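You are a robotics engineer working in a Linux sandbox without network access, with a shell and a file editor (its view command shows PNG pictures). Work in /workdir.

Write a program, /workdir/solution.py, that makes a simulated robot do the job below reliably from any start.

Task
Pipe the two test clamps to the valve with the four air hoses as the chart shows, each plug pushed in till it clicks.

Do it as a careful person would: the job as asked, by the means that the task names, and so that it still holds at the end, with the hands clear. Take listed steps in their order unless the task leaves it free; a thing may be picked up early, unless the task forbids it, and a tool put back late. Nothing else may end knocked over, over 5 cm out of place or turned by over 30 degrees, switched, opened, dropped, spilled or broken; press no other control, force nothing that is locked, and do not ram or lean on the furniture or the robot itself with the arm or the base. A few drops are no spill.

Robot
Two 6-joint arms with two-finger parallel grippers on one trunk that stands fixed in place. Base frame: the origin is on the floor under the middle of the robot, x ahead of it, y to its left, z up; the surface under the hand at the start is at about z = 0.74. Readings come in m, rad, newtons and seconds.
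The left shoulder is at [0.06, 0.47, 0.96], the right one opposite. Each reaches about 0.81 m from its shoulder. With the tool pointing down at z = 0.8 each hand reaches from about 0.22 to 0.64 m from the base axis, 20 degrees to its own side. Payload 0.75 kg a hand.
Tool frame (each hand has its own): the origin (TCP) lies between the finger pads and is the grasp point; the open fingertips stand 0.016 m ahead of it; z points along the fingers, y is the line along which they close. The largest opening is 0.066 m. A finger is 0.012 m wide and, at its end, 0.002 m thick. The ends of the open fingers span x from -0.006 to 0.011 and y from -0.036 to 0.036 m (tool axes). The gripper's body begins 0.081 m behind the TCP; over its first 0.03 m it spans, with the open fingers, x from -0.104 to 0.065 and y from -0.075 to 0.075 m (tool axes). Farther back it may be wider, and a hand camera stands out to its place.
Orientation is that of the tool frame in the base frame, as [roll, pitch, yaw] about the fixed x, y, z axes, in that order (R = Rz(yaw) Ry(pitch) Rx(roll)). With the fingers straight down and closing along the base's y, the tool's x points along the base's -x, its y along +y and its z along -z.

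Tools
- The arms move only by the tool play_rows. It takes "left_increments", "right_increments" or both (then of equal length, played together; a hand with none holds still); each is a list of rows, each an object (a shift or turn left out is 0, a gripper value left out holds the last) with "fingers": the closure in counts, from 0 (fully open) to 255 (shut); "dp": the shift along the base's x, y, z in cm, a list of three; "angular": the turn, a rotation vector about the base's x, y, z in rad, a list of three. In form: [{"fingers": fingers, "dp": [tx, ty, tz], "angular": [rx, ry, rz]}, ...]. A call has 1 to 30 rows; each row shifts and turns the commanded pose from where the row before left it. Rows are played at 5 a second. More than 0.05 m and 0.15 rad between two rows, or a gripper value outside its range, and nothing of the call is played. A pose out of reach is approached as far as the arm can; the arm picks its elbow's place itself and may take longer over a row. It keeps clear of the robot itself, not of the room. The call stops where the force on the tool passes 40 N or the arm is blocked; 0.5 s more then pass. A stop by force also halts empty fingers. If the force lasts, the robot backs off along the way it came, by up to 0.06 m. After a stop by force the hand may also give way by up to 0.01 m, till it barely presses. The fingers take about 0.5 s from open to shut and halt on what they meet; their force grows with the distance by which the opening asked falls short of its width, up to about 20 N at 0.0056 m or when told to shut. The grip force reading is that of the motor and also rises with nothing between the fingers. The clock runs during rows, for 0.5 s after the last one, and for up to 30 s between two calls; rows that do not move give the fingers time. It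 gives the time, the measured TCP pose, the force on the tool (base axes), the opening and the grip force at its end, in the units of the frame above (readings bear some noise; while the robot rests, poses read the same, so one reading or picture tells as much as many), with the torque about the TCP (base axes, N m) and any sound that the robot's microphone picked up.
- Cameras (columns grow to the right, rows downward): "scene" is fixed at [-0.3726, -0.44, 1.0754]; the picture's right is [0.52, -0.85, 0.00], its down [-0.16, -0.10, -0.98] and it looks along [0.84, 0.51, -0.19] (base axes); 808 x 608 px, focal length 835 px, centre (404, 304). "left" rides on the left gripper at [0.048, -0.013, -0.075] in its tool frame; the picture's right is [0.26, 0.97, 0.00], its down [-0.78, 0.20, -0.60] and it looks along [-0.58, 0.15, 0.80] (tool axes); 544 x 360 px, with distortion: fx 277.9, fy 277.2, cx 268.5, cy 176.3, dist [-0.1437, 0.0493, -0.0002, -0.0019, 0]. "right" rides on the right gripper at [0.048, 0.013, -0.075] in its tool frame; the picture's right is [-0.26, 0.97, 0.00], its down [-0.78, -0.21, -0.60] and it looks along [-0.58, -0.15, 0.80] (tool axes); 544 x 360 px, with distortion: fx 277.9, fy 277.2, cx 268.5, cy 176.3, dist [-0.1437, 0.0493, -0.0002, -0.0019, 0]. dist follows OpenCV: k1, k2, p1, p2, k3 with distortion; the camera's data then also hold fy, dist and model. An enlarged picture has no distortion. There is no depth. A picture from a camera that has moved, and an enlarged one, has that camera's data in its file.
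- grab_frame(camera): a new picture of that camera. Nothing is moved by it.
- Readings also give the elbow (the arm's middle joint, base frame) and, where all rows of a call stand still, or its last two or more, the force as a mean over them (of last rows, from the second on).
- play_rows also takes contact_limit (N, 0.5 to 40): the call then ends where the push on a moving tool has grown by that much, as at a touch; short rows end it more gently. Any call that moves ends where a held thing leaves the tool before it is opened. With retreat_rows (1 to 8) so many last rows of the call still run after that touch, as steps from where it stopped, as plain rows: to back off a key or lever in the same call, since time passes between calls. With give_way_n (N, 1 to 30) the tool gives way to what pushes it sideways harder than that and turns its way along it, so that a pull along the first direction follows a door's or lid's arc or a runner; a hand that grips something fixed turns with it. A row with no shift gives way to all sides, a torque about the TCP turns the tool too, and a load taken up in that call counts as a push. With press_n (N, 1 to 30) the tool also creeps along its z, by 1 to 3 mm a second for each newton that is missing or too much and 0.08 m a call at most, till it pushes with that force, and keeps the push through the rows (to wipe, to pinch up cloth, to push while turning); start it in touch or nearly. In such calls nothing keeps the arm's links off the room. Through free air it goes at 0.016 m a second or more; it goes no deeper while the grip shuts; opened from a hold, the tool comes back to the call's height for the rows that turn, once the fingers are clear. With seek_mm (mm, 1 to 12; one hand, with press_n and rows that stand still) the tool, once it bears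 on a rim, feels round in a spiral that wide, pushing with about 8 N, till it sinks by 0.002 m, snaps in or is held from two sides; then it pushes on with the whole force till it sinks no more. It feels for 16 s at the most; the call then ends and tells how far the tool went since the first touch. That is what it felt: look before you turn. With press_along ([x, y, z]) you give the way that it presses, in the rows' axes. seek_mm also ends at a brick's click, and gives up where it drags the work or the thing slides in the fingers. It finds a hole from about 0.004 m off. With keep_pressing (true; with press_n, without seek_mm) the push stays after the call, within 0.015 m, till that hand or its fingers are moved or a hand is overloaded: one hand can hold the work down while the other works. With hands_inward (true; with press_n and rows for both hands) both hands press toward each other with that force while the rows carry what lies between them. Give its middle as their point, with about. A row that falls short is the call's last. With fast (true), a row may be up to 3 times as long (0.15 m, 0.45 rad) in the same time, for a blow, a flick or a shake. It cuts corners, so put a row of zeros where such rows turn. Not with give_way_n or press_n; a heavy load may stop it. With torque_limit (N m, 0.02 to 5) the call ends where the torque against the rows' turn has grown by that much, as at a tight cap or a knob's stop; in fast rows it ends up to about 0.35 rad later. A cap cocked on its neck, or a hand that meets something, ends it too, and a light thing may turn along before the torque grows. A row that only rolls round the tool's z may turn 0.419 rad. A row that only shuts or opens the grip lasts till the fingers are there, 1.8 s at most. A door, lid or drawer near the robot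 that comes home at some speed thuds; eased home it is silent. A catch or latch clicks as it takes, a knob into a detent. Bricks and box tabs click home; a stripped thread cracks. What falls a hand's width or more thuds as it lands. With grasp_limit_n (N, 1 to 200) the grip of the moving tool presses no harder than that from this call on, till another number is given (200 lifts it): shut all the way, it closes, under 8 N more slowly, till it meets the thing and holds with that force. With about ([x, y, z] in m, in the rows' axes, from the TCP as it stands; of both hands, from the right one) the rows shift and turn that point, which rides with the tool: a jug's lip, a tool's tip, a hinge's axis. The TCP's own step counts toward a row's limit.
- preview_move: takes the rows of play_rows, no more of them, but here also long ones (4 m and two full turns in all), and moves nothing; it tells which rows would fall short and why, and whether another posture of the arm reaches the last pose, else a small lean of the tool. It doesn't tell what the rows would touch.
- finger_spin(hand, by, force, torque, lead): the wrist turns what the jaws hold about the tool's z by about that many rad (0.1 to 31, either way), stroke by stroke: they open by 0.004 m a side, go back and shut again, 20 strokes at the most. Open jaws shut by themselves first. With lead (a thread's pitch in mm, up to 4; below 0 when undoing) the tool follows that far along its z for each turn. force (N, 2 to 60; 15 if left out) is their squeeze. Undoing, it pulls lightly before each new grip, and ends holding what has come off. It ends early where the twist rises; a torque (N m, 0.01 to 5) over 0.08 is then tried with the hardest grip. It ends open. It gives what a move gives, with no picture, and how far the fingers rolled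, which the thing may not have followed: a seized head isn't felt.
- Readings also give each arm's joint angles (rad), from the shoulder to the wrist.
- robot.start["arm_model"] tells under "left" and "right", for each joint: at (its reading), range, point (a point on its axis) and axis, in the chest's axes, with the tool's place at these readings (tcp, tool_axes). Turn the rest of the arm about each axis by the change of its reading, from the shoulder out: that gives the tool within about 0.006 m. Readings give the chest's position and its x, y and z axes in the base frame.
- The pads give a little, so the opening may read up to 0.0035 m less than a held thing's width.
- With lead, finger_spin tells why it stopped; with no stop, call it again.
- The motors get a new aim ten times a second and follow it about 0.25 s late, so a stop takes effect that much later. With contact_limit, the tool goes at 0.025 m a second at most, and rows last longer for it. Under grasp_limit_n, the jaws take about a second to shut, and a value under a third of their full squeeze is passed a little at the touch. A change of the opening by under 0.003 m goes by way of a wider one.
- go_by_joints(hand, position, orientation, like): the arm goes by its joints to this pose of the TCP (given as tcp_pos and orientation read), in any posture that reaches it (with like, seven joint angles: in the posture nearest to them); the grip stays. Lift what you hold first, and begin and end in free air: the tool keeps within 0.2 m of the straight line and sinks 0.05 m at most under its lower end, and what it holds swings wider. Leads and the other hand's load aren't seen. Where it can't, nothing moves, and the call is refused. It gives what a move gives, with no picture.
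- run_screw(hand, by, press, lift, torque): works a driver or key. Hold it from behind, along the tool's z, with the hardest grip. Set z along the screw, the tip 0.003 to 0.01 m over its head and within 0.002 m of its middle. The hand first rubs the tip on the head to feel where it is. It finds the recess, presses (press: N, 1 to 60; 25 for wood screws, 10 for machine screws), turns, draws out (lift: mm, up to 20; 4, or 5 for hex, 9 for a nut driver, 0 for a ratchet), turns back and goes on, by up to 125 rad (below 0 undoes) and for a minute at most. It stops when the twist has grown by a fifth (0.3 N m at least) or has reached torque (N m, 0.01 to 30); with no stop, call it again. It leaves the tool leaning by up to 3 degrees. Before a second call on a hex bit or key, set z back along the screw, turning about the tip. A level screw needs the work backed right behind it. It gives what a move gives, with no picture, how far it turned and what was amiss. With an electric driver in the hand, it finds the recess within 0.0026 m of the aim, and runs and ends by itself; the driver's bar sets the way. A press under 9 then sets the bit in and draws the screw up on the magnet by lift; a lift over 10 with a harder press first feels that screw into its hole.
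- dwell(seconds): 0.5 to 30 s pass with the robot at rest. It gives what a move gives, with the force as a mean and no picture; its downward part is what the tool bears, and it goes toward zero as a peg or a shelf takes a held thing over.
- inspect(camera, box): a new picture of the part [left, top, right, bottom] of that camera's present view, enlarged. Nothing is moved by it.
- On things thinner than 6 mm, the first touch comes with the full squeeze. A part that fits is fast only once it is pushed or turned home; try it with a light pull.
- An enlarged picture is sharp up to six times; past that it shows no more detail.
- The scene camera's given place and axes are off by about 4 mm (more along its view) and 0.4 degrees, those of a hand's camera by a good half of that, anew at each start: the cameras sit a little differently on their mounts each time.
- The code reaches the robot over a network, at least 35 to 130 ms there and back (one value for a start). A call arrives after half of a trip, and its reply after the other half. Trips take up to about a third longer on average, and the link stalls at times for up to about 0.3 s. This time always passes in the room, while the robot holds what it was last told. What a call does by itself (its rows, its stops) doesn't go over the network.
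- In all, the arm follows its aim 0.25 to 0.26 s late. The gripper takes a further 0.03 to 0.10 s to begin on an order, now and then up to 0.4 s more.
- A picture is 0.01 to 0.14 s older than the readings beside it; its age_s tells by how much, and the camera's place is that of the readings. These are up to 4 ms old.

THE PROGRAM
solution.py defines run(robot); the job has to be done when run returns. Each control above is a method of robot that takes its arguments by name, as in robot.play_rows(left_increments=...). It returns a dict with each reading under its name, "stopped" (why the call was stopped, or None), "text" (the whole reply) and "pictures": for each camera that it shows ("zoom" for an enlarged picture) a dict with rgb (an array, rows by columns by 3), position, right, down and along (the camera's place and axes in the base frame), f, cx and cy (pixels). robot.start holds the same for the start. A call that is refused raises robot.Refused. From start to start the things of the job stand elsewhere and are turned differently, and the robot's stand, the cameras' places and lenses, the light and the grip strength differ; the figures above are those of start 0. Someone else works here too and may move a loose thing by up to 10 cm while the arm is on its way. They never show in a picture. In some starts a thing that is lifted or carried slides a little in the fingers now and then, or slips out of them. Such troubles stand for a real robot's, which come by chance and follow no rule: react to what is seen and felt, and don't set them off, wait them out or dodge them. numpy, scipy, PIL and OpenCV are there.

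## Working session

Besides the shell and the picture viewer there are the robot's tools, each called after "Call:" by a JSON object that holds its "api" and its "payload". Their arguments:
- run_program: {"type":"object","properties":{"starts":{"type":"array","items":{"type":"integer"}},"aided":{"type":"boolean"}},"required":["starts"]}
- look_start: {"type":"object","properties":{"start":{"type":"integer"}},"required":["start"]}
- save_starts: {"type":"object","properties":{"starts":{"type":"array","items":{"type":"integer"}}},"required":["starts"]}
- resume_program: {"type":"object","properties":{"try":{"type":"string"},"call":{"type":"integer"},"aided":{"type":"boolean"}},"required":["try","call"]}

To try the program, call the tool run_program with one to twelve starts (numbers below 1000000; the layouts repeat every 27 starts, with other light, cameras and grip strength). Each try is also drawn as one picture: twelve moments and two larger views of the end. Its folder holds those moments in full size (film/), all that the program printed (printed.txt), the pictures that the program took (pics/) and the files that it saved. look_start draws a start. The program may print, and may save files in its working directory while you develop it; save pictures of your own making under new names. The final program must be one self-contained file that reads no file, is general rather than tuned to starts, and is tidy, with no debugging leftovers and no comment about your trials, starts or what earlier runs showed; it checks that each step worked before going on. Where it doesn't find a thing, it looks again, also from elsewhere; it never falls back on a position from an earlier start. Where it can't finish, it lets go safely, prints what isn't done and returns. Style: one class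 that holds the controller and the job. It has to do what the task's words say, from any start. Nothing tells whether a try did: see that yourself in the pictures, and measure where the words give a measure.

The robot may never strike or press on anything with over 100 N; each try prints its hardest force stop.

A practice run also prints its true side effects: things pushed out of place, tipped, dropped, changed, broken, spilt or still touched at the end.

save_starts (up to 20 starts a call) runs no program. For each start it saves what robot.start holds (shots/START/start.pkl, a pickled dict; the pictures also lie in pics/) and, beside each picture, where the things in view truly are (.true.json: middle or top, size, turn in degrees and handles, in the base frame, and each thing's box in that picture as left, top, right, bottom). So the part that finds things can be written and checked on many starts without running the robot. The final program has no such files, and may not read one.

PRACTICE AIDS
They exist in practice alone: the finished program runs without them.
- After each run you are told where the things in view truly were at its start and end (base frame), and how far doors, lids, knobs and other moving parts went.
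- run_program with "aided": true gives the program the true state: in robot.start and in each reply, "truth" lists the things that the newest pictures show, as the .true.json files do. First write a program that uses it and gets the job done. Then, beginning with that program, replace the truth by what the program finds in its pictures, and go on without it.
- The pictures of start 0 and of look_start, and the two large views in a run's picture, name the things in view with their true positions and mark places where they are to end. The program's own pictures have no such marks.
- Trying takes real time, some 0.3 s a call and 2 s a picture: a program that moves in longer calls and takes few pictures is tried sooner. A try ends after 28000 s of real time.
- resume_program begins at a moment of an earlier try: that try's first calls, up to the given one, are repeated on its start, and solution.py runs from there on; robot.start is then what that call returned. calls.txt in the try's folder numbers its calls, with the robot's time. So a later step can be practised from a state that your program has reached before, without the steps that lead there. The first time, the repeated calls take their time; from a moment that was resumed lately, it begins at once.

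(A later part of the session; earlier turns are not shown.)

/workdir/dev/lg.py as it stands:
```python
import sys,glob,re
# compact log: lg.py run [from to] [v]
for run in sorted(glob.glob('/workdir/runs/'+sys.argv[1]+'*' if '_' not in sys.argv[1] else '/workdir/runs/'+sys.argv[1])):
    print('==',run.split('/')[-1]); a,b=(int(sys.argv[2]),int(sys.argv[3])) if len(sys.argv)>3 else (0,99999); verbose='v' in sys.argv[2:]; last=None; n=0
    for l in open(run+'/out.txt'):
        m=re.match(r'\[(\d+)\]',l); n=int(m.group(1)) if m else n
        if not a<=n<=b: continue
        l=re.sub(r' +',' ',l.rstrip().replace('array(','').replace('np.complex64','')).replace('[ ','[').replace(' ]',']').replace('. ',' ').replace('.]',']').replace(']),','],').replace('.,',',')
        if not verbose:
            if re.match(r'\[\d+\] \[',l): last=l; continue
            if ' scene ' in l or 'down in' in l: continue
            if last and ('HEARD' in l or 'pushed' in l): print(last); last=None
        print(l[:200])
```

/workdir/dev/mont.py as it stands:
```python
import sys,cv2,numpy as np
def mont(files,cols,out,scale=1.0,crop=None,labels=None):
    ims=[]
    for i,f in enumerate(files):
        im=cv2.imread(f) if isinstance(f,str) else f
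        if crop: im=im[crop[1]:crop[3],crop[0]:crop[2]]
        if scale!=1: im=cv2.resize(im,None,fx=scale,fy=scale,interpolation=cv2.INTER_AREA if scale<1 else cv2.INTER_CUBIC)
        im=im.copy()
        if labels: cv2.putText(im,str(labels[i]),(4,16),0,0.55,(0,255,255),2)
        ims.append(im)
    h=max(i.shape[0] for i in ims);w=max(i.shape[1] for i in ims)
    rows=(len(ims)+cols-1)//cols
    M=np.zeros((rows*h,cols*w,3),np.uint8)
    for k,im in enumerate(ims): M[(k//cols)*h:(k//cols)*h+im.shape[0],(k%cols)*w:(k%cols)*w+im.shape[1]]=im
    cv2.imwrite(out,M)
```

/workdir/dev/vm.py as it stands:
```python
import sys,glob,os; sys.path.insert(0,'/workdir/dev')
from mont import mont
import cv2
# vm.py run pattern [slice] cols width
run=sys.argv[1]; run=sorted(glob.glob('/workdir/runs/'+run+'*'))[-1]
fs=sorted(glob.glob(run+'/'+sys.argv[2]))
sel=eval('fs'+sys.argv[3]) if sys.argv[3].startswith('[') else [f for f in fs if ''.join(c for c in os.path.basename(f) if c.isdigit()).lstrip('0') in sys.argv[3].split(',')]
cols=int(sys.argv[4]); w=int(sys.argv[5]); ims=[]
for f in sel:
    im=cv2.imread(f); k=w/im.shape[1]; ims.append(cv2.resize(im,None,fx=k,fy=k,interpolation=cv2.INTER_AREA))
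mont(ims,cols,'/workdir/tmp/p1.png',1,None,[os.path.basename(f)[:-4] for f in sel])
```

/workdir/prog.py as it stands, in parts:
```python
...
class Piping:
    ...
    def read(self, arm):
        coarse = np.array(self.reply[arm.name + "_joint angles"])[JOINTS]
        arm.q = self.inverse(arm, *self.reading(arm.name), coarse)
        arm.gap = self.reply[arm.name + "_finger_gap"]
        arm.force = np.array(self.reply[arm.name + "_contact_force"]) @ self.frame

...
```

Call:
{"api": "run_program", "payload": {"starts": [234,238,242,228,241,240,221,231,236,226,225,216], "aided": true}}

```text
start 234: the program ran to its end; ended at 830 s after 673 calls; force stops 0; side effects: none; picture: runs/063_start234/film.png
truly, at the start (base frame, m): blue air hose middle [0.418, 0.108, 0.743]; blue hose plug middle [0.415, 0.346, 0.747], turned 2.0 degrees; blue hose plug middle [0.432, -0.13, 0.747], turned -178.0 degrees; black air hose middle [0.457, -0.072, 0.743]; black hose plug middle [0.449, 0.166, 0.747], turned 6.0 degrees; black hose plug middle [0.47, -0.31, 0.747], turned -179.0 degrees; green air hose middle [0.338, 0.197, 0.748]; green hose plug middle [0.342, 0.435, 0.748], turned 168.0 degrees; green hose plug middle [0.38, -0.033, 0.748], turned 41.0 degrees; red air hose middle [0.354, -0.01, 0.746]; red hose plug middle [0.289, 0.218, 0.748], turned 22.0 degrees; red hose plug middle [0.395, -0.244, 0.748], turned -179.0 degrees
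truly, at the end (base frame, m): blue air hose middle [0.35, 0.224, 0.764]; blue hose plug middle [0.471, 0.135, 0.78], turned -90.0 degrees; blue hose plug middle [0.471, 0.315, 0.78], turned -91.0 degrees; black air hose middle [0.35, 0.168, 0.762]; black hose plug middle [0.471, 0.085, 0.78], turned 87.0 degrees; black hose plug middle [0.471, 0.255, 0.78], turned 91.0 degrees; green air hose middle [0.356, -0.081, 0.765]; green hose plug middle [0.471, -0.195, 0.78], turned -89.0 degrees; green hose plug middle [0.47, 0.035, 0.78], turned -90.0 degrees; red air hose middle [0.348, -0.075, 0.761]; red hose plug middle [0.471, -0.135, 0.78], turned -88.0 degrees; red hose plug middle [0.471, -0.015, 0.78], turned -91.0 degrees
Setback: the left arm was stopped: stopped in row 24 (right hand): the held thing left the tool; the commanded pose is now the measured one.
All eight plugs have clicked in.
fitted 8

start 238: the program ran to its end; ended at 855 s after 665 calls; force stops 0; side effects: none; picture: runs/063_start238/film.png
truly, at the start (base frame, m): blue air hose middle [0.385, 0.158, 0.743]; blue hose plug middle [0.415, 0.394, 0.747], turned -6.0 degrees; blue hose plug middle [0.365, -0.079, 0.747], turned 174.0 degrees; black air hose middle [0.301, -0.026, 0.743]; black hose plug middle [0.305, 0.212, 0.747], turned 0.0 degrees; black hose plug middle [0.309, -0.264, 0.747], turned -180.0 degrees; green air hose middle [0.231, 0.088, 0.743]; green hose plug middle [0.227, 0.325, 0.747], turned -2.0 degrees; green hose plug middle [0.253, -0.149, 0.747], turned 179.0 degrees; red air hose middle [0.208, -0.065, 0.745]; red hose plug middle [0.261, 0.163, 0.748], turned -21.0 degrees; red hose plug middle [0.231, -0.296, 0.747], turned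 -164.0 degrees
truly, at the end (base frame, m): blue air hose middle [0.301, 0.224, 0.759]; blue hose plug middle [0.421, 0.315, 0.779], turned -90.0 degrees; blue hose plug middle [0.421, 0.135, 0.78], turned -90.0 degrees; black air hose middle [0.3, 0.171, 0.759]; black hose plug middle [0.421, 0.085, 0.78], turned -90.0 degrees; black hose plug middle [0.421, 0.255, 0.78], turned -91.0 degrees; green air hose middle [0.305, -0.08, 0.767]; green hose plug middle [0.421, -0.195, 0.78], turned -91.0 degrees; green hose plug middle [0.421, 0.035, 0.78], turned -90.0 degrees; red air hose middle [0.298, -0.069, 0.761]; red hose plug middle [0.421, -0.014, 0.78], turned -92.0 degrees; red hose plug middle [0.421, -0.135, 0.78], turned -89.0 degrees
Setback: no loose hose is in sight.
All eight plugs have clicked in.
fitted 8

start 242: the program ran to its end; ended at 839 s after 661 calls; force stops 0; side effects: none; picture: runs/063_start242/film.png
truly, at the start (base frame, m): blue air hose middle [0.417, 0.08, 0.749]; blue hose plug middle [0.454, 0.315, 0.747], turned -7.0 degrees; blue hose plug middle [0.362, -0.148, 0.749], turned 151.0 degrees; black air hose middle [0.428, -0.096, 0.747]; black hose plug middle [0.316, 0.108, 0.748], turned 46.0 degrees; black hose plug middle [0.466, -0.326, 0.747], turned 175.0 degrees; green air hose middle [0.408, -0.005, 0.748]; green hose plug middle [0.404, 0.232, 0.747], turned -176.0 degrees; green hose plug middle [0.419, -0.242, 0.747], turned 11.0 degrees; red air hose middle [0.29, -0.03, 0.743]; red hose plug middle [0.294, 0.208, 0.747], turned 1.0 degrees; red hose plug middle [0.298, -0.268, 0.747], turned -180.0 degrees
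truly, at the end (base frame, m): blue air hose middle [0.352, 0.126, 0.762]; blue hose plug middle [0.47, 0.035, 0.78], turned -90.0 degrees; blue hose plug middle [0.471, 0.215, 0.78], turned -90.0 degrees; black air hose middle [0.349, 0.072, 0.765]; black hose plug middle [0.47, -0.015, 0.78], turned -91.0 degrees; black hose plug middle [0.471, 0.155, 0.78], turned -90.0 degrees; green air hose middle [0.356, -0.182, 0.77]; green hose plug middle [0.471, -0.295, 0.78], turned 90.0 degrees; green hose plug middle [0.471, -0.065, 0.78], turned 91.0 degrees; red air hose middle [0.347, -0.173, 0.761]; red hose plug middle [0.471, -0.115, 0.78], turned -91.0 degrees; red hose plug middle [0.471, -0.235, 0.78], turned -89.0 degrees
All eight plugs have clicked in.
fitted 8

start 228: the program ran to its end; ended at 808 s after 663 calls; force stops 0; side effects: none; picture: runs/063_start228/film.png
truly, at the start (base frame, m): blue air hose middle [0.386, -0.027, 0.745]; blue hose plug middle [0.391, 0.211, 0.747], turned 4.0 degrees; blue hose plug middle [0.359, -0.264, 0.747], turned 168.0 degrees; black air hose middle [0.39, -0.146, 0.746]; black hose plug middle [0.353, 0.084, 0.748], turned 25.0 degrees; black hose plug middle [0.359, -0.379, 0.748], turned 163.0 degrees; green air hose middle [0.397, 0.012, 0.747]; green hose plug middle [0.347, 0.24, 0.747], turned -160.0 degrees; green hose plug middle [0.381, -0.222, 0.748], turned -10.0 degrees; red air hose middle [0.23, 0.048, 0.743]; red hose plug middle [0.246, 0.285, 0.747], turned -2.0 degrees; red hose plug middle [0.225, -0.19, 0.747], turned 177.0 degrees
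truly, at the end (base frame, m): blue air hose middle [0.302, 0.225, 0.764]; blue hose plug middle [0.421, 0.135, 0.78], turned 90.0 degrees; blue hose plug middle [0.421, 0.315, 0.78], turned 90.0 degrees; black air hose middle [0.299, 0.169, 0.762]; black hose plug middle [0.421, 0.085, 0.78], turned -90.0 degrees; black hose plug middle [0.421, 0.255, 0.779], turned -90.0 degrees; green air hose middle [0.307, -0.08, 0.768]; green hose plug middle [0.421, -0.195, 0.78], turned 89.0 degrees; green hose plug middle [0.421, 0.035, 0.78], turned 90.0 degrees; red air hose middle [0.298, -0.073, 0.76]; red hose plug middle [0.421, -0.135, 0.78], turned -89.0 degrees; red hose plug middle [0.421, -0.015, 0.78], turned -91.0 degrees
All eight plugs have clicked in.
fitted 8

start 241: the program ran to its end; ended at 862 s after 653 calls; force stops 0; side effects: none; picture: runs/063_start241/film.png
truly, at the start (base frame, m): blue air hose middle [0.33, 0.041, 0.752]; blue hose plug middle [0.246, 0.26, 0.747], turned -153.0 degrees; blue hose plug middle [0.361, -0.193, 0.748], turned 3.0 degrees; black air hose middle [0.299, -0.137, 0.743]; black hose plug middle [0.327, 0.099, 0.747], turned -5.0 degrees; black hose plug middle [0.282, -0.375, 0.747], turned 175.0 degrees; green air hose middle [0.378, 0.075, 0.743]; green hose plug middle [0.347, 0.311, 0.747], turned 8.0 degrees; green hose plug middle [0.421, -0.159, 0.747], turned -172.0 degrees; red air hose middle [0.205, -0.015, 0.743]; red hose plug middle [0.207, 0.224, 0.747], turned 1.0 degrees; red hose plug middle [0.214, -0.252, 0.747], turned -179.0 degrees
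truly, at the end (base frame, m): blue air hose middle [0.3, 0.122, 0.762]; blue hose plug middle [0.421, 0.035, 0.78], turned -90.0 degrees; blue hose plug middle [0.421, 0.215, 0.779], turned -89.0 degrees; black air hose middle [0.3, 0.073, 0.76]; black hose plug middle [0.421, -0.015, 0.78], turned -89.0 degrees; black hose plug middle [0.421, 0.155, 0.78], turned -92.0 degrees; green air hose middle [0.306, -0.18, 0.76]; green hose plug middle [0.421, -0.295, 0.78], turned -90.0 degrees; green hose plug middle [0.421, -0.065, 0.78], turned -90.0 degrees; red air hose middle [0.297, -0.174, 0.761]; red hose plug middle [0.421, -0.115, 0.78], turned -90.0 degrees; red hose plug middle [0.421, -0.235, 0.78], turned -90.0 degrees
All eight plugs have clicked in.
fitted 8

start 240: the program ran to its end; ended at 676 s after 566 calls; force stops 0; side effects: none; picture: runs/063_start240/film.png
truly, at the start (base frame, m): blue air hose middle [0.497, 0.027, 0.743]; blue hose plug middle [0.482, 0.264, 0.747], turned 5.0 degrees; blue hose plug middle [0.522, -0.21, 0.747], turned -175.0 degrees; black air hose middle [0.4, -0.009, 0.743]; black hose plug middle [0.399, 0.228, 0.747], turned -5.0 degrees; black hose plug middle [0.435, -0.244, 0.747], turned -172.0 degrees; green air hose middle [0.457, 0.085, 0.743]; green hose plug middle [0.444, 0.322, 0.747], turned 5.0 degrees; green hose plug middle [0.497, -0.149, 0.747], turned -168.0 degrees; red air hose middle [0.347, 0.02, 0.743]; red hose plug middle [0.354, 0.258, 0.747], turned 0.0 degrees; red hose plug middle [0.352, -0.218, 0.747], turned 180.0 degrees
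truly, at the end (base frame, m): blue air hose middle [0.401, 0.226, 0.76]; blue hose plug middle [0.521, 0.135, 0.78], turned -90.0 degrees; blue hose plug middle [0.521, 0.315, 0.78], turned -91.0 degrees; black air hose middle [0.4, 0.17, 0.762]; black hose plug middle [0.521, 0.085, 0.78], turned -90.0 degrees; black hose plug middle [0.521, 0.255, 0.779], turned -90.0 degrees; green air hose middle [0.407, -0.08, 0.759]; green hose plug middle [0.521, -0.195, 0.78], turned -90.0 degrees; green hose plug middle [0.521, 0.035, 0.78], turned -89.0 degrees; red air hose middle [0.398, -0.074, 0.761]; red hose plug middle [0.521, -0.135, 0.78], turned -89.0 degrees; red hose plug middle [0.521, -0.015, 0.78], turned -90.0 degrees
All eight plugs have clicked in.
fitted 8

start 221: the program ran to its end; ended at 826 s after 633 calls; force stops 0; side effects: none; picture: runs/063_start221/film.png
truly, at the start (base frame, m): blue air hose middle [0.345, 0.034, 0.746]; blue hose plug middle [0.261, 0.256, 0.747], turned 31.0 degrees; blue hose plug middle [0.389, -0.199, 0.747], turned -179.0 degrees; black air hose middle [0.307, 0.026, 0.746]; black hose plug middle [0.371, 0.253, 0.747], turned -4.0 degrees; green air hose middle [0.302, -0.056, 0.745]; green hose plug middle [0.23, 0.17, 0.747], turned 26.0 degrees; green hose plug middle [0.363, -0.287, 0.747], turned -169.0 degrees; red air hose middle [0.276, -0.033, 0.743]; red hose plug middle [0.328, 0.199, 0.747], turned -13.0 degrees
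truly, at the end (base frame, m): blue air hose middle [0.301, 0.123, 0.76]; blue hose plug middle [0.421, 0.035, 0.78], turned -90.0 degrees; blue hose plug middle [0.421, 0.215, 0.78], turned -91.0 degrees; black air hose middle [0.3, 0.071, 0.762]; black hose plug middle [0.421, -0.015, 0.78], turned -90.0 degrees; black hose plug middle [0.421, 0.155, 0.78], turned -90.0 degrees; green air hose middle [0.307, -0.18, 0.76]; green hose plug middle [0.421, -0.295, 0.78], turned -90.0 degrees; green hose plug middle [0.421, -0.065, 0.78], turned -90.0 degrees; red air hose middle [0.298, -0.176, 0.766]; red hose plug middle [0.421, -0.235, 0.78], turned 90.0 degrees; red hose plug middle [0.421, -0.115, 0.78], turned 90.0 degrees
All eight plugs have clicked in.
fitted 8

start 231: the program ran to its end; ended at 726 s after 587 calls; force stops 0; side effects: none; picture: runs/063_start231/film.png
truly, at the start (base frame, m): blue air hose middle [0.363, 0.103, 0.743]; blue hose plug middle [0.365, 0.34, 0.747], turned -6.0 degrees; blue hose plug middle [0.383, -0.133, 0.747], turned 179.0 degrees; black air hose middle [0.341, -0.007, 0.747]; black hose plug middle [0.417, 0.219, 0.747], turned 159.0 degrees; black hose plug middle [0.262, -0.232, 0.749], turned -17.0 degrees; green air hose middle [0.325, 0.211, 0.747]; green hose plug middle [0.309, 0.448, 0.747], turned 3.0 degrees; green hose plug middle [0.364, -0.023, 0.748], turned -174.0 degrees; red air hose middle [0.26, -0.007, 0.746]; red hose plug middle [0.357, -0.221, 0.748], turned -148.0 degrees; hose chart middle [0.739, 0.042, 0.873], turned -109.0 degrees
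truly, at the end (base frame, m): blue air hose middle [0.3, 0.224, 0.764]; blue hose plug middle [0.421, 0.135, 0.78], turned -90.0 degrees; blue hose plug middle [0.421, 0.315, 0.78], turned -90.0 degrees; black air hose middle [0.3, 0.172, 0.76]; black hose plug middle [0.421, 0.085, 0.779], turned -88.0 degrees; black hose plug middle [0.421, 0.255, 0.78], turned -91.0 degrees; green air hose middle [0.306, -0.08, 0.768]; green hose plug middle [0.421, -0.195, 0.78], turned 90.0 degrees; green hose plug middle [0.421, 0.035, 0.78], turned 90.0 degrees; red air hose middle [0.298, -0.074, 0.76]; red hose plug middle [0.421, -0.135, 0.78], turned -89.0 degrees; red hose plug middle [0.421, -0.015, 0.78], turned -91.0 degrees
All eight plugs have clicked in.
fitted 8

start 236: the program ran to its end; ended at 883 s after 675 calls; force stops 0; side effects: none; picture: runs/063_start236/film.png
truly, at the start (base frame, m): blue air hose middle [0.468, 0.04, 0.743]; blue hose plug middle [0.474, 0.278, 0.747], turned 0.0 degrees; blue hose plug middle [0.473, -0.198, 0.747], turned 180.0 degrees; black air hose middle [0.51, -0.128, 0.743]; black hose plug middle [0.508, 0.11, 0.747], turned 2.0 degrees; black hose plug middle [0.525, -0.366, 0.747], turned -178.0 degrees; green air hose middle [0.383, 0.128, 0.743]; green hose plug middle [0.424, 0.363, 0.747], turned -8.0 degrees; green hose plug middle [0.354, -0.108, 0.747], turned 172.0 degrees; red air hose middle [0.376, -0.121, 0.743]; red hose plug middle [0.393, 0.116, 0.747], turned -3.0 degrees; red hose plug middle [0.369, -0.359, 0.747], turned 177.0 degrees
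truly, at the end (base frame, m): blue air hose middle [0.4, 0.174, 0.763]; blue hose plug middle [0.521, 0.085, 0.78], turned -90.0 degrees; blue hose plug middle [0.521, 0.265, 0.78], turned -90.0 degrees; black air hose middle [0.4, 0.12, 0.759]; black hose plug middle [0.521, 0.035, 0.779], turned -90.0 degrees; black hose plug middle [0.521, 0.205, 0.78], turned -91.0 degrees; green air hose middle [0.405, -0.13, 0.765]; green hose plug middle [0.521, -0.015, 0.78], turned -90.0 degrees; green hose plug middle [0.521, -0.245, 0.78], turned -90.0 degrees; red air hose middle [0.398, -0.123, 0.76]; red hose plug middle [0.521, -0.185, 0.78], turned -89.0 degrees; red hose plug middle [0.521, -0.065, 0.78], turned -90.0 degrees
All eight plugs have clicked in.
fitted 8

start 226: the program ran to its end; ended at 833 s after 636 calls; force stops 0; side effects: none; picture: runs/063_start226/film.png
truly, at the start (base frame, m): blue air hose middle [0.419, 0.118, 0.745]; blue hose plug middle [0.454, 0.354, 0.747], turned -6.0 degrees; blue hose plug middle [0.361, -0.111, 0.748], turned 154.0 degrees; black air hose middle [0.411, -0.016, 0.743]; black hose plug middle [0.386, 0.22, 0.747], turned 5.0 degrees; black hose plug middle [0.452, -0.25, 0.747], turned -174.0 degrees; green air hose middle [0.356, 0.138, 0.745]; green hose plug middle [0.412, 0.369, 0.747], turned -14.0 degrees; green hose plug middle [0.306, -0.095, 0.748], turned 164.0 degrees; red air hose middle [0.32, -0.061, 0.743]; red hose plug middle [0.283, 0.174, 0.747], turned 10.0 degrees; red hose plug middle [0.368, -0.295, 0.747], turned -170.0 degrees
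truly, at the end (base frame, m): blue air hose middle [0.35, 0.173, 0.762]; blue hose plug middle [0.471, 0.085, 0.78], turned -90.0 degrees; blue hose plug middle [0.471, 0.265, 0.78], turned -90.0 degrees; black air hose middle [0.35, 0.12, 0.76]; black hose plug middle [0.471, 0.035, 0.78], turned -90.0 degrees; black hose plug middle [0.471, 0.205, 0.78], turned -90.0 degrees; green air hose middle [0.357, -0.13, 0.766]; green hose plug middle [0.471, -0.245, 0.78], turned 89.0 degrees; green hose plug middle [0.471, -0.015, 0.78], turned 89.0 degrees; red air hose middle [0.348, -0.123, 0.76]; red hose plug middle [0.471, -0.185, 0.78], turned -90.0 degrees; red hose plug middle [0.471, -0.065, 0.78], turned -91.0 degrees
All eight plugs have clicked in.
fitted 8

start 225: the program ran to its end; ended at 786 s after 624 calls; force stops 0; side effects: none; picture: runs/063_start225/film.png
truly, at the start (base frame, m): blue air hose middle [0.48, 0.019, 0.746]; blue hose plug middle [0.486, 0.257, 0.747], turned 1.0 degrees; blue hose plug middle [0.483, -0.219, 0.747], turned 178.0 degrees; black air hose middle [0.37, 0.085, 0.743]; black hose plug middle [0.335, 0.32, 0.747], turned 10.0 degrees; black hose plug middle [0.417, -0.149, 0.747], turned -170.0 degrees; green air hose middle [0.458, 0.093, 0.743]; green hose plug middle [0.431, 0.329, 0.747], turned 5.0 degrees; green hose plug middle [0.516, -0.137, 0.747], turned -164.0 degrees; red air hose middle [0.348, 0.012, 0.743]; red hose plug middle [0.329, 0.249, 0.747], turned 6.0 degrees; red hose plug middle [0.377, -0.225, 0.747], turned -174.0 degrees
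truly, at the end (base frame, m): blue air hose middle [0.4, 0.226, 0.762]; blue hose plug middle [0.521, 0.135, 0.78], turned -89.0 degrees; blue hose plug middle [0.521, 0.315, 0.78], turned -91.0 degrees; black air hose middle [0.4, 0.169, 0.763]; black hose plug middle [0.521, 0.085, 0.78], turned -90.0 degrees; black hose plug middle [0.521, 0.255, 0.78], turned -90.0 degrees; green air hose middle [0.407, -0.081, 0.766]; green hose plug middle [0.521, -0.195, 0.78], turned -88.0 degrees; green hose plug middle [0.521, 0.034, 0.78], turned -88.0 degrees; red air hose middle [0.398, -0.075, 0.76]; red hose plug middle [0.521, -0.135, 0.78], turned -89.0 degrees; red hose plug middle [0.521, -0.015, 0.78], turned -90.0 degrees
All eight plugs have clicked in.
fitted 8

start 216: the program ran to its end; ended at 803 s after 625 calls; force stops 0; side effects: none; picture: runs/063_start216/film.png
truly, at the start (base frame, m): blue air hose middle [0.446, 0.097, 0.746]; blue hose plug middle [0.424, 0.334, 0.747], turned 7.0 degrees; blue hose plug middle [0.475, -0.139, 0.747], turned -176.0 degrees; black air hose middle [0.389, -0.011, 0.743]; black hose plug middle [0.372, 0.224, 0.747], turned -2.0 degrees; black hose plug middle [0.449, -0.241, 0.747], turned -166.0 degrees; green air hose middle [0.428, 0.107, 0.745]; green hose plug middle [0.441, 0.345, 0.747], turned 5.0 degrees; green hose plug middle [0.394, -0.128, 0.748], turned 166.0 degrees; red air hose middle [0.3, -0.129, 0.743]; red hose plug middle [0.281, 0.108, 0.747], turned 6.0 degrees; red hose plug middle [0.329, -0.366, 0.747], turned -174.0 degrees
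truly, at the end (base frame, m): blue air hose middle [0.35, 0.175, 0.763]; blue hose plug middle [0.471, 0.085, 0.78], turned -90.0 degrees; blue hose plug middle [0.471, 0.265, 0.78], turned -90.0 degrees; black air hose middle [0.35, 0.12, 0.759]; black hose plug middle [0.471, 0.035, 0.78], turned -90.0 degrees; black hose plug middle [0.471, 0.205, 0.78], turned -91.0 degrees; green air hose middle [0.355, -0.13, 0.766]; green hose plug middle [0.471, -0.015, 0.78], turned -89.0 degrees; green hose plug middle [0.471, -0.245, 0.78], turned -90.0 degrees; red air hose middle [0.348, -0.124, 0.76]; red hose plug middle [0.471, -0.185, 0.78], turned -89.0 degrees; red hose plug middle [0.471, -0.065, 0.78], turned -90.0 degrees
Setback: the right arm was stopped: stopped in row 2 (right hand): the held thing left the tool; the commanded pose is now the measured one.
All eight plugs have clicked in.
fitted 8
```

```bash
cd /workdir; cp prog.py src/prog_063.py; python3 dev/sm.py 063
```

```text
063_start216 38:B2 (15,2) 103:BELTSHUT (16,5) 156:A2 PINNED FAIL(2,3) FAIL(1,-4) !right arm was stopped: stopped in row 2 (right hand): the held t 251:A2 (16,-2) 317:BELTOPEN FAIL(3,-4) (15,-1) 383:B1 (15,-1) 450:SILLOPEN (15,2) 501:A1 (16,-1) 569:SILLSHUT (15,-2) END fitted 8 t 802.6 real 1399
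063_start221 38:~blue 74:A1 (15,0) 140:SILLSHUT (15,0) 190:B1 (15,4) 257:SILLOPEN (14,0) 306:~green 340:A2 (14,-2) 409:BELTOPEN (15,-4) 461:~red 496:B2 FAIL(2,-1) (14,-1) 583:BELTSHUT (14,-2) END fitted 8 t 825.4 real 1439
063_start225 38:~red 72:~black 107:B2 (13,1) 171:BELTSHUT (16,-3) 223:A1 (12,2) 293:SILLSHUT (15,0) 346:~green 385:A2 (15,2) 450:BELTOPEN (16,2) 505:B1 (14,3) 571:SILLOPEN (14,-2) END fitted 8 t 785.8 real 1329
063_start226 38:~green 74:B2 (14,-2) 140:BELTSHUT (15,-3) 193:A2 HANGS (15,-4) 273:BELTOPEN (16,-5) 322:~blue 357:~blue 390:B1 (16,-3) 460:SILLOPEN (16,-5) 514:A1 (16,-4) 581:SILLSHUT (15,-3) END fitted 8 t 832.7 real 1417
063_start228 38:B2 (14,1) 105:BELTSHUT FAIL(2,-3) (14,-3) 175:~black 211:~blue PINNED 265:A1 PINNED (14,0) 352:SILLSHUT (14,0) 405:A2 PINNED (13,-4) 492:BELTOPEN (15,-1) 545:B1 (15,-4) 611:SILLOPEN (14,-2) END fitted 8 t 807.9 real 1544
063_start231 38:~red 73:B2 (16,-2) 138:BELTSHUT (14,-1) 191:~green 234:A2 (12,-2) 297:BELTOPEN (15,-6) 349:B1 (12,0) 414:SILLOPEN (15,-5) 467:A1 (15,-4) 534:SILLSHUT (15,-5) END fitted 8 t 725.5 real 1290
063_start234 38:~black 72:B2 PINNED (15,-1) 161:BELTSHUT (14,4) 215:~green 251:A2 (15,0) 320:BELTOPEN (15,0) 375:B1 PINNED !left arm was stopped: stopped in row 24 (right hand): the held t 423:B1 (16,-1) 495:SILLOPEN (14,-2) 548:A1 (14,0) 617:SILLSHUT (16,0) END fitted 8 t 829.6 real 1442
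063_start236 38:~black 72:~green HANGS 120:B2 (11,1) 189:BELTSHUT (16,-2) 244:B1 (14,1) 310:SILLOPEN (15,-5) 361:~green 395:A2 (15,3) 465:BELTOPEN (14,-2) 520:~blue 554:A1 (15,4) 622:SILLSHUT (16,-2) END fitted 8 t 882.0 real 1452
063_start238 38:~green PINNED 97:B2 (16,-1) 167:BELTSHUT FAIL(3,-2) (15,0) 238:A2 (15,-3) 301:BELTOPEN (15,-2) 351:B1 (14,0) 419:SILLOPEN (14,-2) 469:A1 HANGS HANGS HANGS HANGS (16,-2) !oose hose is in sight') 581:~blue 610:SILLSHUT (14,-2) END fitted 8 t 854.8 real 1481
063_start240 39:~red 73:A1 (14,-4) 140:SILLSHUT (14,-4) 194:B1 (17,-4) 263:SILLOPEN (13,-3) 317:A2 ? (13,-2) 385:BELTOPEN (16,-2) 441:B2 (15,0) 511:BELTSHUT (16,-3) END fitted 8 t 675.9 real 1210
063_start241 38:~red HANGS 86:~black 120:~green ? 156:B1 (14,0) 220:SILLOPEN (16,-6) 270:A2 (16,1) 338:BELTOPEN (16,-4) 387:B2 ? (16,-4) 453:BELTSHUT (16,-4) 504:~blue 538:A1 (16,0) 602:SILLSHUT (15,-2) END fitted 8 t 861.1 real 1513
063_start242 38:~red HANGS 87:B2 HANGS (16,4) 172:BELTSHUT (16,0) 227:A1 PINNED (15,4) 314:SILLSHUT (15,-3) 368:~black 404:B1 (15,8) 477:SILLOPEN (12,0) 531:A2 ? ? (14,-3) 605:BELTOPEN (16,1) END fitted 8 t 838.5 real 1516
```

```bash
cd /workdir; python3 dev/lg.py 063_start234 375 425 | cut -c1-200; echo; python3 dev/lg.py 063_start216 156 252 | cut -c1-200
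```

```text
== 063_start234
[375] under black {'green', 'red', 'blue'}
[375] under blue {'green', 'black', 'red'}
[375] ATTEMPT plug_in ['black', 'B1']
[375] take right 0.0033 [-51.9 -157.4 16 270.3 0 0] cost 4.0
[379] close [-55 -157.6 16 278 0 0] open 11 cost 4.0
[389] taken err [2 0.2 5.6 -360.2 -0.4 0.7] gap 5.1 grip 28.1
[389] PINNED ['blue']
[389] take left 0.0075 [-104.1 199.8 17 88 25 0] cost 0.0
[393] close [-104.9 203.4 17 99.3 25 0] open 25 cost 0.0
[404] taken err [1.6 -2.1 2.6 -0.1 -0.2 -0.3] gap 13.8 grip 28.3
[407] STOPPED stopped in row 24 (right hand): the held thing left the tool; the commanded pose is now the measured one
[407] RECOVER RuntimeError('the left arm was stopped: stopped in row 24 (right hand): the held thing left the tool; the commanded pose is now the measured one')
[409] let go left [-102.8 198.9 23.8 99.7 24.5 0.2] gap 13.8
[412] let go right [-54.6 -156.5 24.4 -82.1 -0.5 1] gap 0.0
[415] ROUND t 523 fitted 4
[423] under blue {'green', 'red'}
[423] ATTEMPT plug_in ['black', 'B1']
[423] take left 0.0075 [-78.9 192.1 17 60 25 0] cost 3.67

== 063_start216
[156] under black {'red', 'green'}
[156] under green {'red', 'blue'}
[156] ATTEMPT plug_in ['green', 'A2']
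[156] take left 0.0033 [-57.5 283.7 16 95.8 0 0] cost 1.0
[160] close [-55.3 284.3 17.1 96.4 0 -10] open 15 cost 1.44
[171] taken err [1.7 0.2 1.7 -0.1 0 -0.2] gap 4.3 grip 33.0
[171] PINNED ['blue']
[171] take right 0.0075 [-93.4 -137.6 17 -104 25 0] cost 0.0
[175] close [-87.1 -133.1 17.1 -104.6 25 0] open 21 cost 3.67
[184] taken err [2.9 4.7 8.4 0.2 -0.2 0.7] gap 13.3 grip 33.1
[188] let go left [-52.3 283.9 23.5 96.4 -0.3 -10.7] gap 4.3
[197] shot laid [('blue', -56, 323, 8, 95), ('blue', -52, -153, 8, -91), ('black', -111, 213, 8, 89), ('black', -37, -253, 8, -71), ('green', -34, -482, 8, -82), ('green', -86, -12, 30, 87), ('red', -
[204] tail fine
[209] held [5.4 0.3 12.6 27.1 0.8] port [0.2 -25.7 41.7] pose [-58.8 -25.4 50.2 0.2 25.1 -0] gap 13.7 share 0.55
[212] held [6.6 1 12.7 26.8 1.7] port [1.1 -25.7 42] pose [-45.7 -27.3 56.8 -0.1 27.2 0.2] gap 13.3 share 0.46
[216] push from [-5 -0.6 -0.2 -0.1 -0 -0] mouth [-30.7 -27.6 57.2 0 26.8 0] F [-2.5 -2.2 1.4]
[222] [1.9 -0.2 1.4 0.2 0.6 -0.3] F [3.3 4.2 -0.1] gap 13.7 tip [7.5 0.5 -2 3]
[222] pushed False 2.2 bias [0 0.1 0.9]
[225] held [7.6 2.6 11.1 29 1.9] port [0.7 -25.5 41.5] pose [-58.6 -28.9 60.4 -0.4 27 0.3] gap 13.3 share 0.40
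[228] held [7.5 2.5 11.3 28.2 2.1] port [0.7 -25.8 41.6] pose [-45.3 -28.6 58.2 0.2 29.1 0.1] gap 13.3 share 0.43
[232] push from [-4.8 1.3 -0.2 0.2 -0.3 0] mouth [-30 -29.4 57.5 0 28.2 0] F [-4.8 -3.3 2.8]
[240] [0.9 0.4 1.9 0.3 0 0.2] F [-3.5 -2.7 0.7] gap 13.0 tip [7.4 -0 -2 4]
[240] pushed False 1.0 bias [0 0.1 0.9]
[241] STOPPED stopped in row 2 (right hand): the held thing left the tool; the commanded pose is now the measured one
[241] RECOVER RuntimeError('the right arm was stopped: stopped in row 2 (right hand): the held thing left the tool; the commanded pose is now the measured one')
[241] let go right [-51.1 -29.5 64.1 -0.1 28.4 -0.1] gap 0.0
[243] OFF right [27.6 -10 -8 -2.8 0.5 1.8] at [-65.3 -29.4 90.2 -0.1 28.3 0] sag [-1.1 -0.7 0.2 0.1 -0.8 0.7]
[244] ROUND t 331 fitted 2
[251] under black {'red', 'green'}
[251] under blue {'red', 'green'}
[251] ATTEMPT plug_in ['green', 'A2']
[251] take right 0.0075 [-89.3 -394.1 17 -56 25 0] cost 0.0
```

```bash
cd /workdir; cat > dev/t30.py <<'E'
import glob,re,sys,numpy as np
rows=[]
for run in sorted(sum([glob.glob('/workdir/runs/'+p+'*') for p in sys.argv[1:]],[])):
    try: L=open(run+'/out.txt').read().splitlines()
    except: continue
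    cur=None
    for l in L:
        n=re.match(r'\[(\d+)\]',l); n=n.group(1) if n else ''
        if 'ATTEMPT' in l: cur=dict(run=run.split('/')[-1],n=n,kind='plug_in' in l,p=[])
        if cur is None: continue
        m=re.search(r'close \[(.*)\] open (\d+) cost (\S+)',l)
        if m: cur['pose']=[float(x) for x in m.group(1).split()]; cur['open']=int(m.group(2)); cur['cost']=float(m.group(3))
        m=re.search(r'taken err \[(.*)\] gap (\S+)',l)
        if m: cur['err']=[float(x) for x in m.group(1).split()]; cur['gap']=float(m.group(2))
        m=re.search(r'held \[(.*?)\] port.*share (\S+)',l)
        if m and 'held' not in cur: cur['held']=[float(x) for x in m.group(1).split()]; cur['share']=float(m.group(2))
        if 'pushed' in l:
            cur['p'].append('True' in l)
            if len(cur['p'])==1: rows.append(cur)
z=np.array([r['err'][2] for r in rows]); ok=np.array([r['p'][0] for r in rows])
print(len(rows),ok.mean())
for lo,hi in [(-9,0),(0,1),(1,2),(2,3),(3,4),(4,5),(5,6),(6,7),(7,20)]:
    s=(z>=lo)&(z<hi); print(lo,hi,s.sum(),(~ok[s]).sum())
for r in rows:
    if not r['p'][0] or r['err'][2]>5.5: print(r['run'],r['n'],r['p'],'err',r['err'][:3],'gap',r['gap'],'roll',r['pose'][5],'open',r['open'],'cost',r['cost'],'held',r['held'],r['share'])
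E
python3 dev/t30.py 060 061 062 063
```

```text
375 0.9573333333333334
-9 0 0 0
0 1 3 0
1 2 28 0
2 3 74 0
3 4 77 3
4 5 101 4
5 6 49 3
6 7 28 3
7 20 15 3
060_start61 279 [True] err [2.0, 3.8, 5.7] gap 13.6 roll 0.0 open 25 cost 0.0 held [2.9, 0.2, 12.5, 16.7, 1.0] 0.63
060_start64 372 [True] err [1.9, -2.4, 6.6] gap 13.7 roll 0.0 open 25 cost 0.0 held [5.8, 0.0, 11.6, 26.5, -0.8] 0.63
060_start71 135 [False, True] err [-0.1, 1.9, 4.7] gap 13.7 roll 0.0 open 25 cost 0.0 held [5.1, 0.2, 9.8, 23.7, -0.4] 0.58
060_start79 376 [True] err [0.7, 3.3, 9.5] gap 13.4 roll 0.0 open 20 cost 3.0 held [5.6, 0.1, 12.8, 23.1, 0.2] 0.54
060_start80 38 [True] err [3.6, 5.8, 6.0] gap 13.4 roll 0.0 open 25 cost 0.0 held [1.2, 0.3, 11.5, 27.0, 0.4] 0.65
060_start80 103 [False, True] err [1.7, 2.0, 5.9] gap 13.7 roll 0.0 open 25 cost 0.0 held [4.9, 0.0, 10.9, 23.0, 0.5] 0.57
060_start80 238 [False, True] err [1.4, -5.9, 6.2] gap 13.4 roll 0.0 open 25 cost 0.0 held [1.8, -0.4, 10.5, 26.5, -1.0] 0.52
060_start80 320 [True] err [2.7, -4.1, 7.5] gap 13.2 roll 0.0 open 25 cost 0.0 held [3.6, -0.0, 13.3, 27.8, 0.2] 0.66
060_start80 369 [True] err [3.1, -3.5, 7.2] gap 13.2 roll 0.0 open 25 cost 0.0 held [2.9, 0.1, 12.3, 23.8, -0.8] 0.59
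060_start80 433 [True] err [-0.3, -2.5, 8.7] gap 13.7 roll 0.0 open 25 cost 0.0 held [6.7, 0.1, 12.2, 23.3, -0.4] 0.54
060_start80 694 [True] err [3.6, 2.2, 5.7] gap 13.7 roll 0.0 open 25 cost 0.0 held [2.9, 0.1, 12.4, 24.8, 0.1] 0.6
060_start81 278 [True] err [1.7, 2.7, 7.0] gap 13.2 roll 0.0 open 21 cost 2.0 held [5.2, -0.0, 11.9, 29.4, 0.8] 0.59
060_start81 339 [True] err [1.9, 1.5, 6.4] gap 13.2 roll 0.0 open 25 cost 0.0 held [4.8, 0.4, 12.6, 23.9, 0.3] 0.61
061_start101 355 [True] err [3.3, 4.5, 5.7] gap 13.9 roll -8.0 open 20 cost 3.28 held [4.2, 0.1, 12.2, 25.2, 0.5] 0.58
061_start103 136 [True] err [1.0, 3.3, 6.0] gap 13.8 roll 0.0 open 24 cost 0.0 held [2.7, 0.1, 12.7, 22.3, -0.2] 0.61
061_start103 254 [True] err [2.4, 3.2, 5.7] gap 13.8 roll 0.0 open 25 cost 0.0 held [3.7, 0.2, 12.1, 23.9, 0.5] 0.57
061_start104 137 [False, True] err [0.8, 2.2, 3.6] gap 13.7 roll 0.0 open 25 cost 0.0 held [3.4, 0.3, 11.3, 23.8, 0.0] 0.58
061_start105 207 [False, True] err [3.5, -3.7, 4.9] gap 13.5 roll 0.0 open 25 cost 0.0 held [0.9, -0.5, 11.8, 28.0, 0.8] 0.61
061_start106 543 [True] err [0.9, -3.7, 7.2] gap 13.8 roll 0.0 open 25 cost 0.0 held [7.6, 0.5, 10.1, 29.7, -0.4] 0.58
061_start108 216 [True] err [-1.0, -4.1, 6.0] gap 13.9 roll 0.0 open 20 cost 3.0 held [4.0, -0.1, 11.6, 33.8, 0.4] 0.54
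061_start86 138 [True] err [5.7, -4.0, 6.2] gap 13.7 roll 0.0 open 25 cost 0.0 held [3.2, -0.1, 13.2, 27.3, 0.7] 0.65
061_start86 372 [True] err [4.0, 3.1, 6.4] gap 13.7 roll 0.0 open 25 cost 0.0 held [6.4, 0.3, 11.3, 23.1, -0.0] 0.63
061_start86 494 [True] err [2.6, 3.3, 5.8] gap 13.7 roll 0.0 open 25 cost 0.0 held [4.0, 0.4, 11.5, 20.7, -0.2] 0.59
061_start92 309 [True] err [3.2, -4.8, 6.8] gap 13.7 roll 0.0 open 25 cost 0.0 held [1.2, -0.2, 13.1, 26.5, 0.1] 0.62
061_start93 317 [True] err [1.3, 4.6, 6.7] gap 13.9 roll 0.0 open 25 cost 0.0 held [3.8, -0.1, 11.5, 23.4, 0.5] 0.56
061_start99 102 [True] err [2.8, 5.4, 5.8] gap 13.4 roll 0.0 open 20 cost 2.5 held [0.5, 0.2, 12.2, 17.7, 0.6] 0.59
061_start99 222 [True] err [3.9, 3.5, 6.9] gap 13.7 roll 0.0 open 25 cost 0.0 held [3.8, 0.2, 11.8, 18.1, 0.7] 0.62
061_start99 556 [True] err [1.1, -1.6, 7.0] gap 13.7 roll 0.0 open 25 cost 0.0 held [5.6, -0.1, 12.0, 23.1, 0.1] 0.61
062_start120 740 [True] err [3.0, -4.1, 6.2] gap 13.6 roll 0.0 open 25 cost 0.0 held [2.9, 0.2, 12.3, 19.4, -0.9] 0.62
062_start120 806 [True] err [0.8, -3.9, 5.6] gap 13.4 roll 0.0 open 25 cost 0.0 held [2.7, 0.2, 12.7, 23.9, -0.7] 0.62
062_start126 374 [False, False, False, False] err [1.4, 4.2, 9.7] gap 13.3 roll 8.0 open 20 cost 3.28 held [6.7, 0.8, 11.6, 19.1, -1.1] 0.6
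062_start126 622 [False, True] err [3.5, 2.9, 4.4] gap 13.3 roll 0.0 open 25 cost 0.0 held [1.8, 0.1, 11.4, 26.5, 0.4] 0.66
062_start130 152 [True] err [2.0, 3.2, 7.8] gap 13.9 roll 0.0 open 25 cost 0.0 held [4.7, 0.2, 12.0, 26.0, 0.8] 0.61
062_start130 340 [True] err [0.8, 4.0, 6.9] gap 13.7 roll 0.0 open 25 cost 0.0 held [3.5, 0.1, 12.8, 22.8, 1.0] 0.61
062_start130 653 [True] err [3.1, -0.9, 5.7] gap 13.9 roll 0.0 open 25 cost 0.0 held [4.6, 0.0, 11.7, 25.6, 0.6] 0.65
062_start134 321 [False, False, False, False] err [2.3, -5.9, 8.5] gap 13.7 roll 0.0 open 17 cost 4.0 held [5.6, -0.6, 13.4, 24.3, 1.8] 0.54
062_start153 300 [True] err [1.0, -3.2, 6.5] gap 13.7 roll 0.0 open 25 cost 0.0 held [3.0, 0.0, 12.4, 23.3, -0.2] 0.6
062_start153 499 [False, True] err [2.0, 2.0, 3.6] gap 13.4 roll 0.0 open 25 cost 0.0 held [2.6, 0.0, 11.2, 17.2, 1.0] 0.54
062_start157 109 [True] err [3.3, 4.2, 8.1] gap 13.8 roll 0.0 open 25 cost 0.0 held [3.1, 0.2, 12.9, 26.2, 0.3] 0.6
062_start157 173 [True] err [1.4, 4.2, 6.5] gap 13.5 roll 0.0 open 25 cost 0.0 held [4.5, 0.2, 11.9, 23.6, -0.0] 0.64
062_start161 764 [True] err [3.3, -3.1, 5.6] gap 13.6 roll 0.0 open 25 cost 0.0 held [5.7, -0.4, 11.9, 15.6, 0.3] 0.65
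062_start161 872 [True] err [0.4, -1.9, 6.7] gap 13.6 roll 0.0 open 25 cost 0.0 held [6.1, -0.1, 11.3, 25.5, 0.1] 0.57
062_start174 285 [False, False, True] err [1.8, 5.2, 6.4] gap 13.5 roll 8.0 open 25 cost 0.28 held [5.7, 0.4, 11.6, 13.6, -0.7] 0.65
062_start174 486 [True] err [5.2, -3.3, 6.9] gap 13.5 roll 0.0 open 25 cost 0.0 held [6.5, -0.1, 12.1, 17.8, -1.0] 0.61
062_start174 698 [True] err [4.1, -4.8, 6.5] gap 13.9 roll 0.0 open 25 cost 0.0 held [3.8, 0.1, 11.7, 28.3, -0.3] 0.64
062_start201 86 [True] err [2.7, 3.4, 6.0] gap 13.7 roll 0.0 open 25 cost 0.0 held [4.1, 0.3, 11.5, 24.1, -0.2] 0.62
062_start201 472 [True] err [1.5, -5.6, 6.7] gap 13.7 roll 0.0 open 25 cost 0.0 held [2.9, 0.2, 11.5, 28.0, -0.7] 0.61
062_start201 539 [True] err [1.1, -3.1, 6.9] gap 13.7 roll 0.0 open 25 cost 0.0 held [1.7, 0.1, 11.8, 26.2, 0.0] 0.64
062_start201 590 [True] err [5.7, -5.1, 7.4] gap 13.7 roll 0.0 open 25 cost 0.0 held [2.5, -0.3, 12.1, 22.5, -0.1] 0.59
062_start201 698 [True] err [1.2, -3.9, 8.2] gap 13.7 roll 0.0 open 25 cost 0.0 held [3.1, -0.2, 11.6, 27.0, -0.3] 0.58
062_start215 211 [False, True] err [0.9, 2.4, 3.5] gap 13.6 roll 0.0 open 25 cost 0.0 held [2.9, -0.0, 10.1, 19.4, 0.1] 0.61
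063_start216 156 [False, False] err [2.9, 4.7, 8.4] gap 13.3 roll 0.0 open 21 cost 3.67 held [5.4, 0.3, 12.6, 27.1, 0.8] 0.55
063_start216 251 [True] err [2.2, 2.8, 6.0] gap 13.3 roll 0.0 open 25 cost 0.0 held [3.8, -0.1, 13.2, 24.5, 0.2] 0.58
063_start216 317 [False, True] err [3.8, 3.8, 4.5] gap 13.7 roll 0.0 open 25 cost 0.0 held [1.0, 0.0, 12.3, 23.3, 0.7] 0.62
063_start221 496 [False, True] err [4.2, 2.1, 5.6] gap 13.8 roll 0.0 open 25 cost 0.0 held [6.2, 0.7, 9.3, 17.3, -0.7] 0.69
063_start225 223 [True] err [4.6, -3.9, 6.0] gap 13.7 roll -8.0 open 25 cost 0.28 held [3.2, -0.1, 13.2, 19.1, -1.1] 0.64
063_start228 105 [False, True] err [2.5, 4.0, 5.6] gap 13.3 roll 0.0 open 25 cost 0.0 held [2.9, 0.3, 11.7, 24.1, 0.5] 0.53
063_start228 265 [True] err [5.9, -3.7, 5.6] gap 13.6 roll 0.0 open 25 cost 0.0 held [2.7, 0.1, 12.9, 24.0, -0.4] 0.67
063_start231 234 [True] err [0.7, 5.0, 7.7] gap 13.7 roll 0.0 open 22 cost 1.83 held [4.5, -0.0, 12.2, 26.5, 1.3] 0.62
063_start236 244 [True] err [2.4, -3.8, 5.8] gap 13.3 roll 0.0 open 25 cost 0.0 held [2.2, -0.2, 12.1, 25.4, -0.0] 0.66
063_start238 167 [False, True] err [2.1, 3.8, 6.3] gap 13.5 roll 0.0 open 25 cost 0.0 held [4.5, 0.1, 11.6, 22.9, 0.7] 0.56
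063_start238 238 [True] err [2.7, 3.7, 6.9] gap 13.5 roll 0.0 open 25 cost 0.0 held [5.2, 0.1, 12.4, 24.1, 0.4] 0.59
063_start238 301 [True] err [0.5, 3.4, 5.9] gap 13.5 roll 0.0 open 25 cost 0.0 held [4.1, 0.1, 12.1, 23.2, 1.0] 0.6
063_start241 453 [True] err [3.2, 2.9, 6.4] gap 13.6 roll 0.0 open 25 cost 0.0 held [6.0, 0.1, 11.2, 23.6, -0.1] 0.61
063_start242 477 [True] err [4.5, -3.8, 6.1] gap 13.9 roll 0.0 open 25 cost 0.0 held [6.4, -0.5, 11.2, 25.5, -0.7] 0.58
```

```bash
cd /workdir; ls runs/063_start234/*top.png | tr '\n' ' '; python3 dev/vm.py 063_start234 'v*top.png' '[5:7]' 1 900
```

```text
runs/063_start234/v0038_top.png runs/063_start234/v0072_top.png runs/063_start234/v0161_top.png runs/063_start234/v0215_top.png runs/063_start234/v0251_top.png runs/063_start234/v0320_top.png runs/063_start234/v0375_top.png runs/063_start234/v0423_top.png runs/063_start234/v0495_top.png runs/063_start234/v0548_top.png runs/063_start234/v0617_top.png runs/063_start234/v0671_top.png 
```

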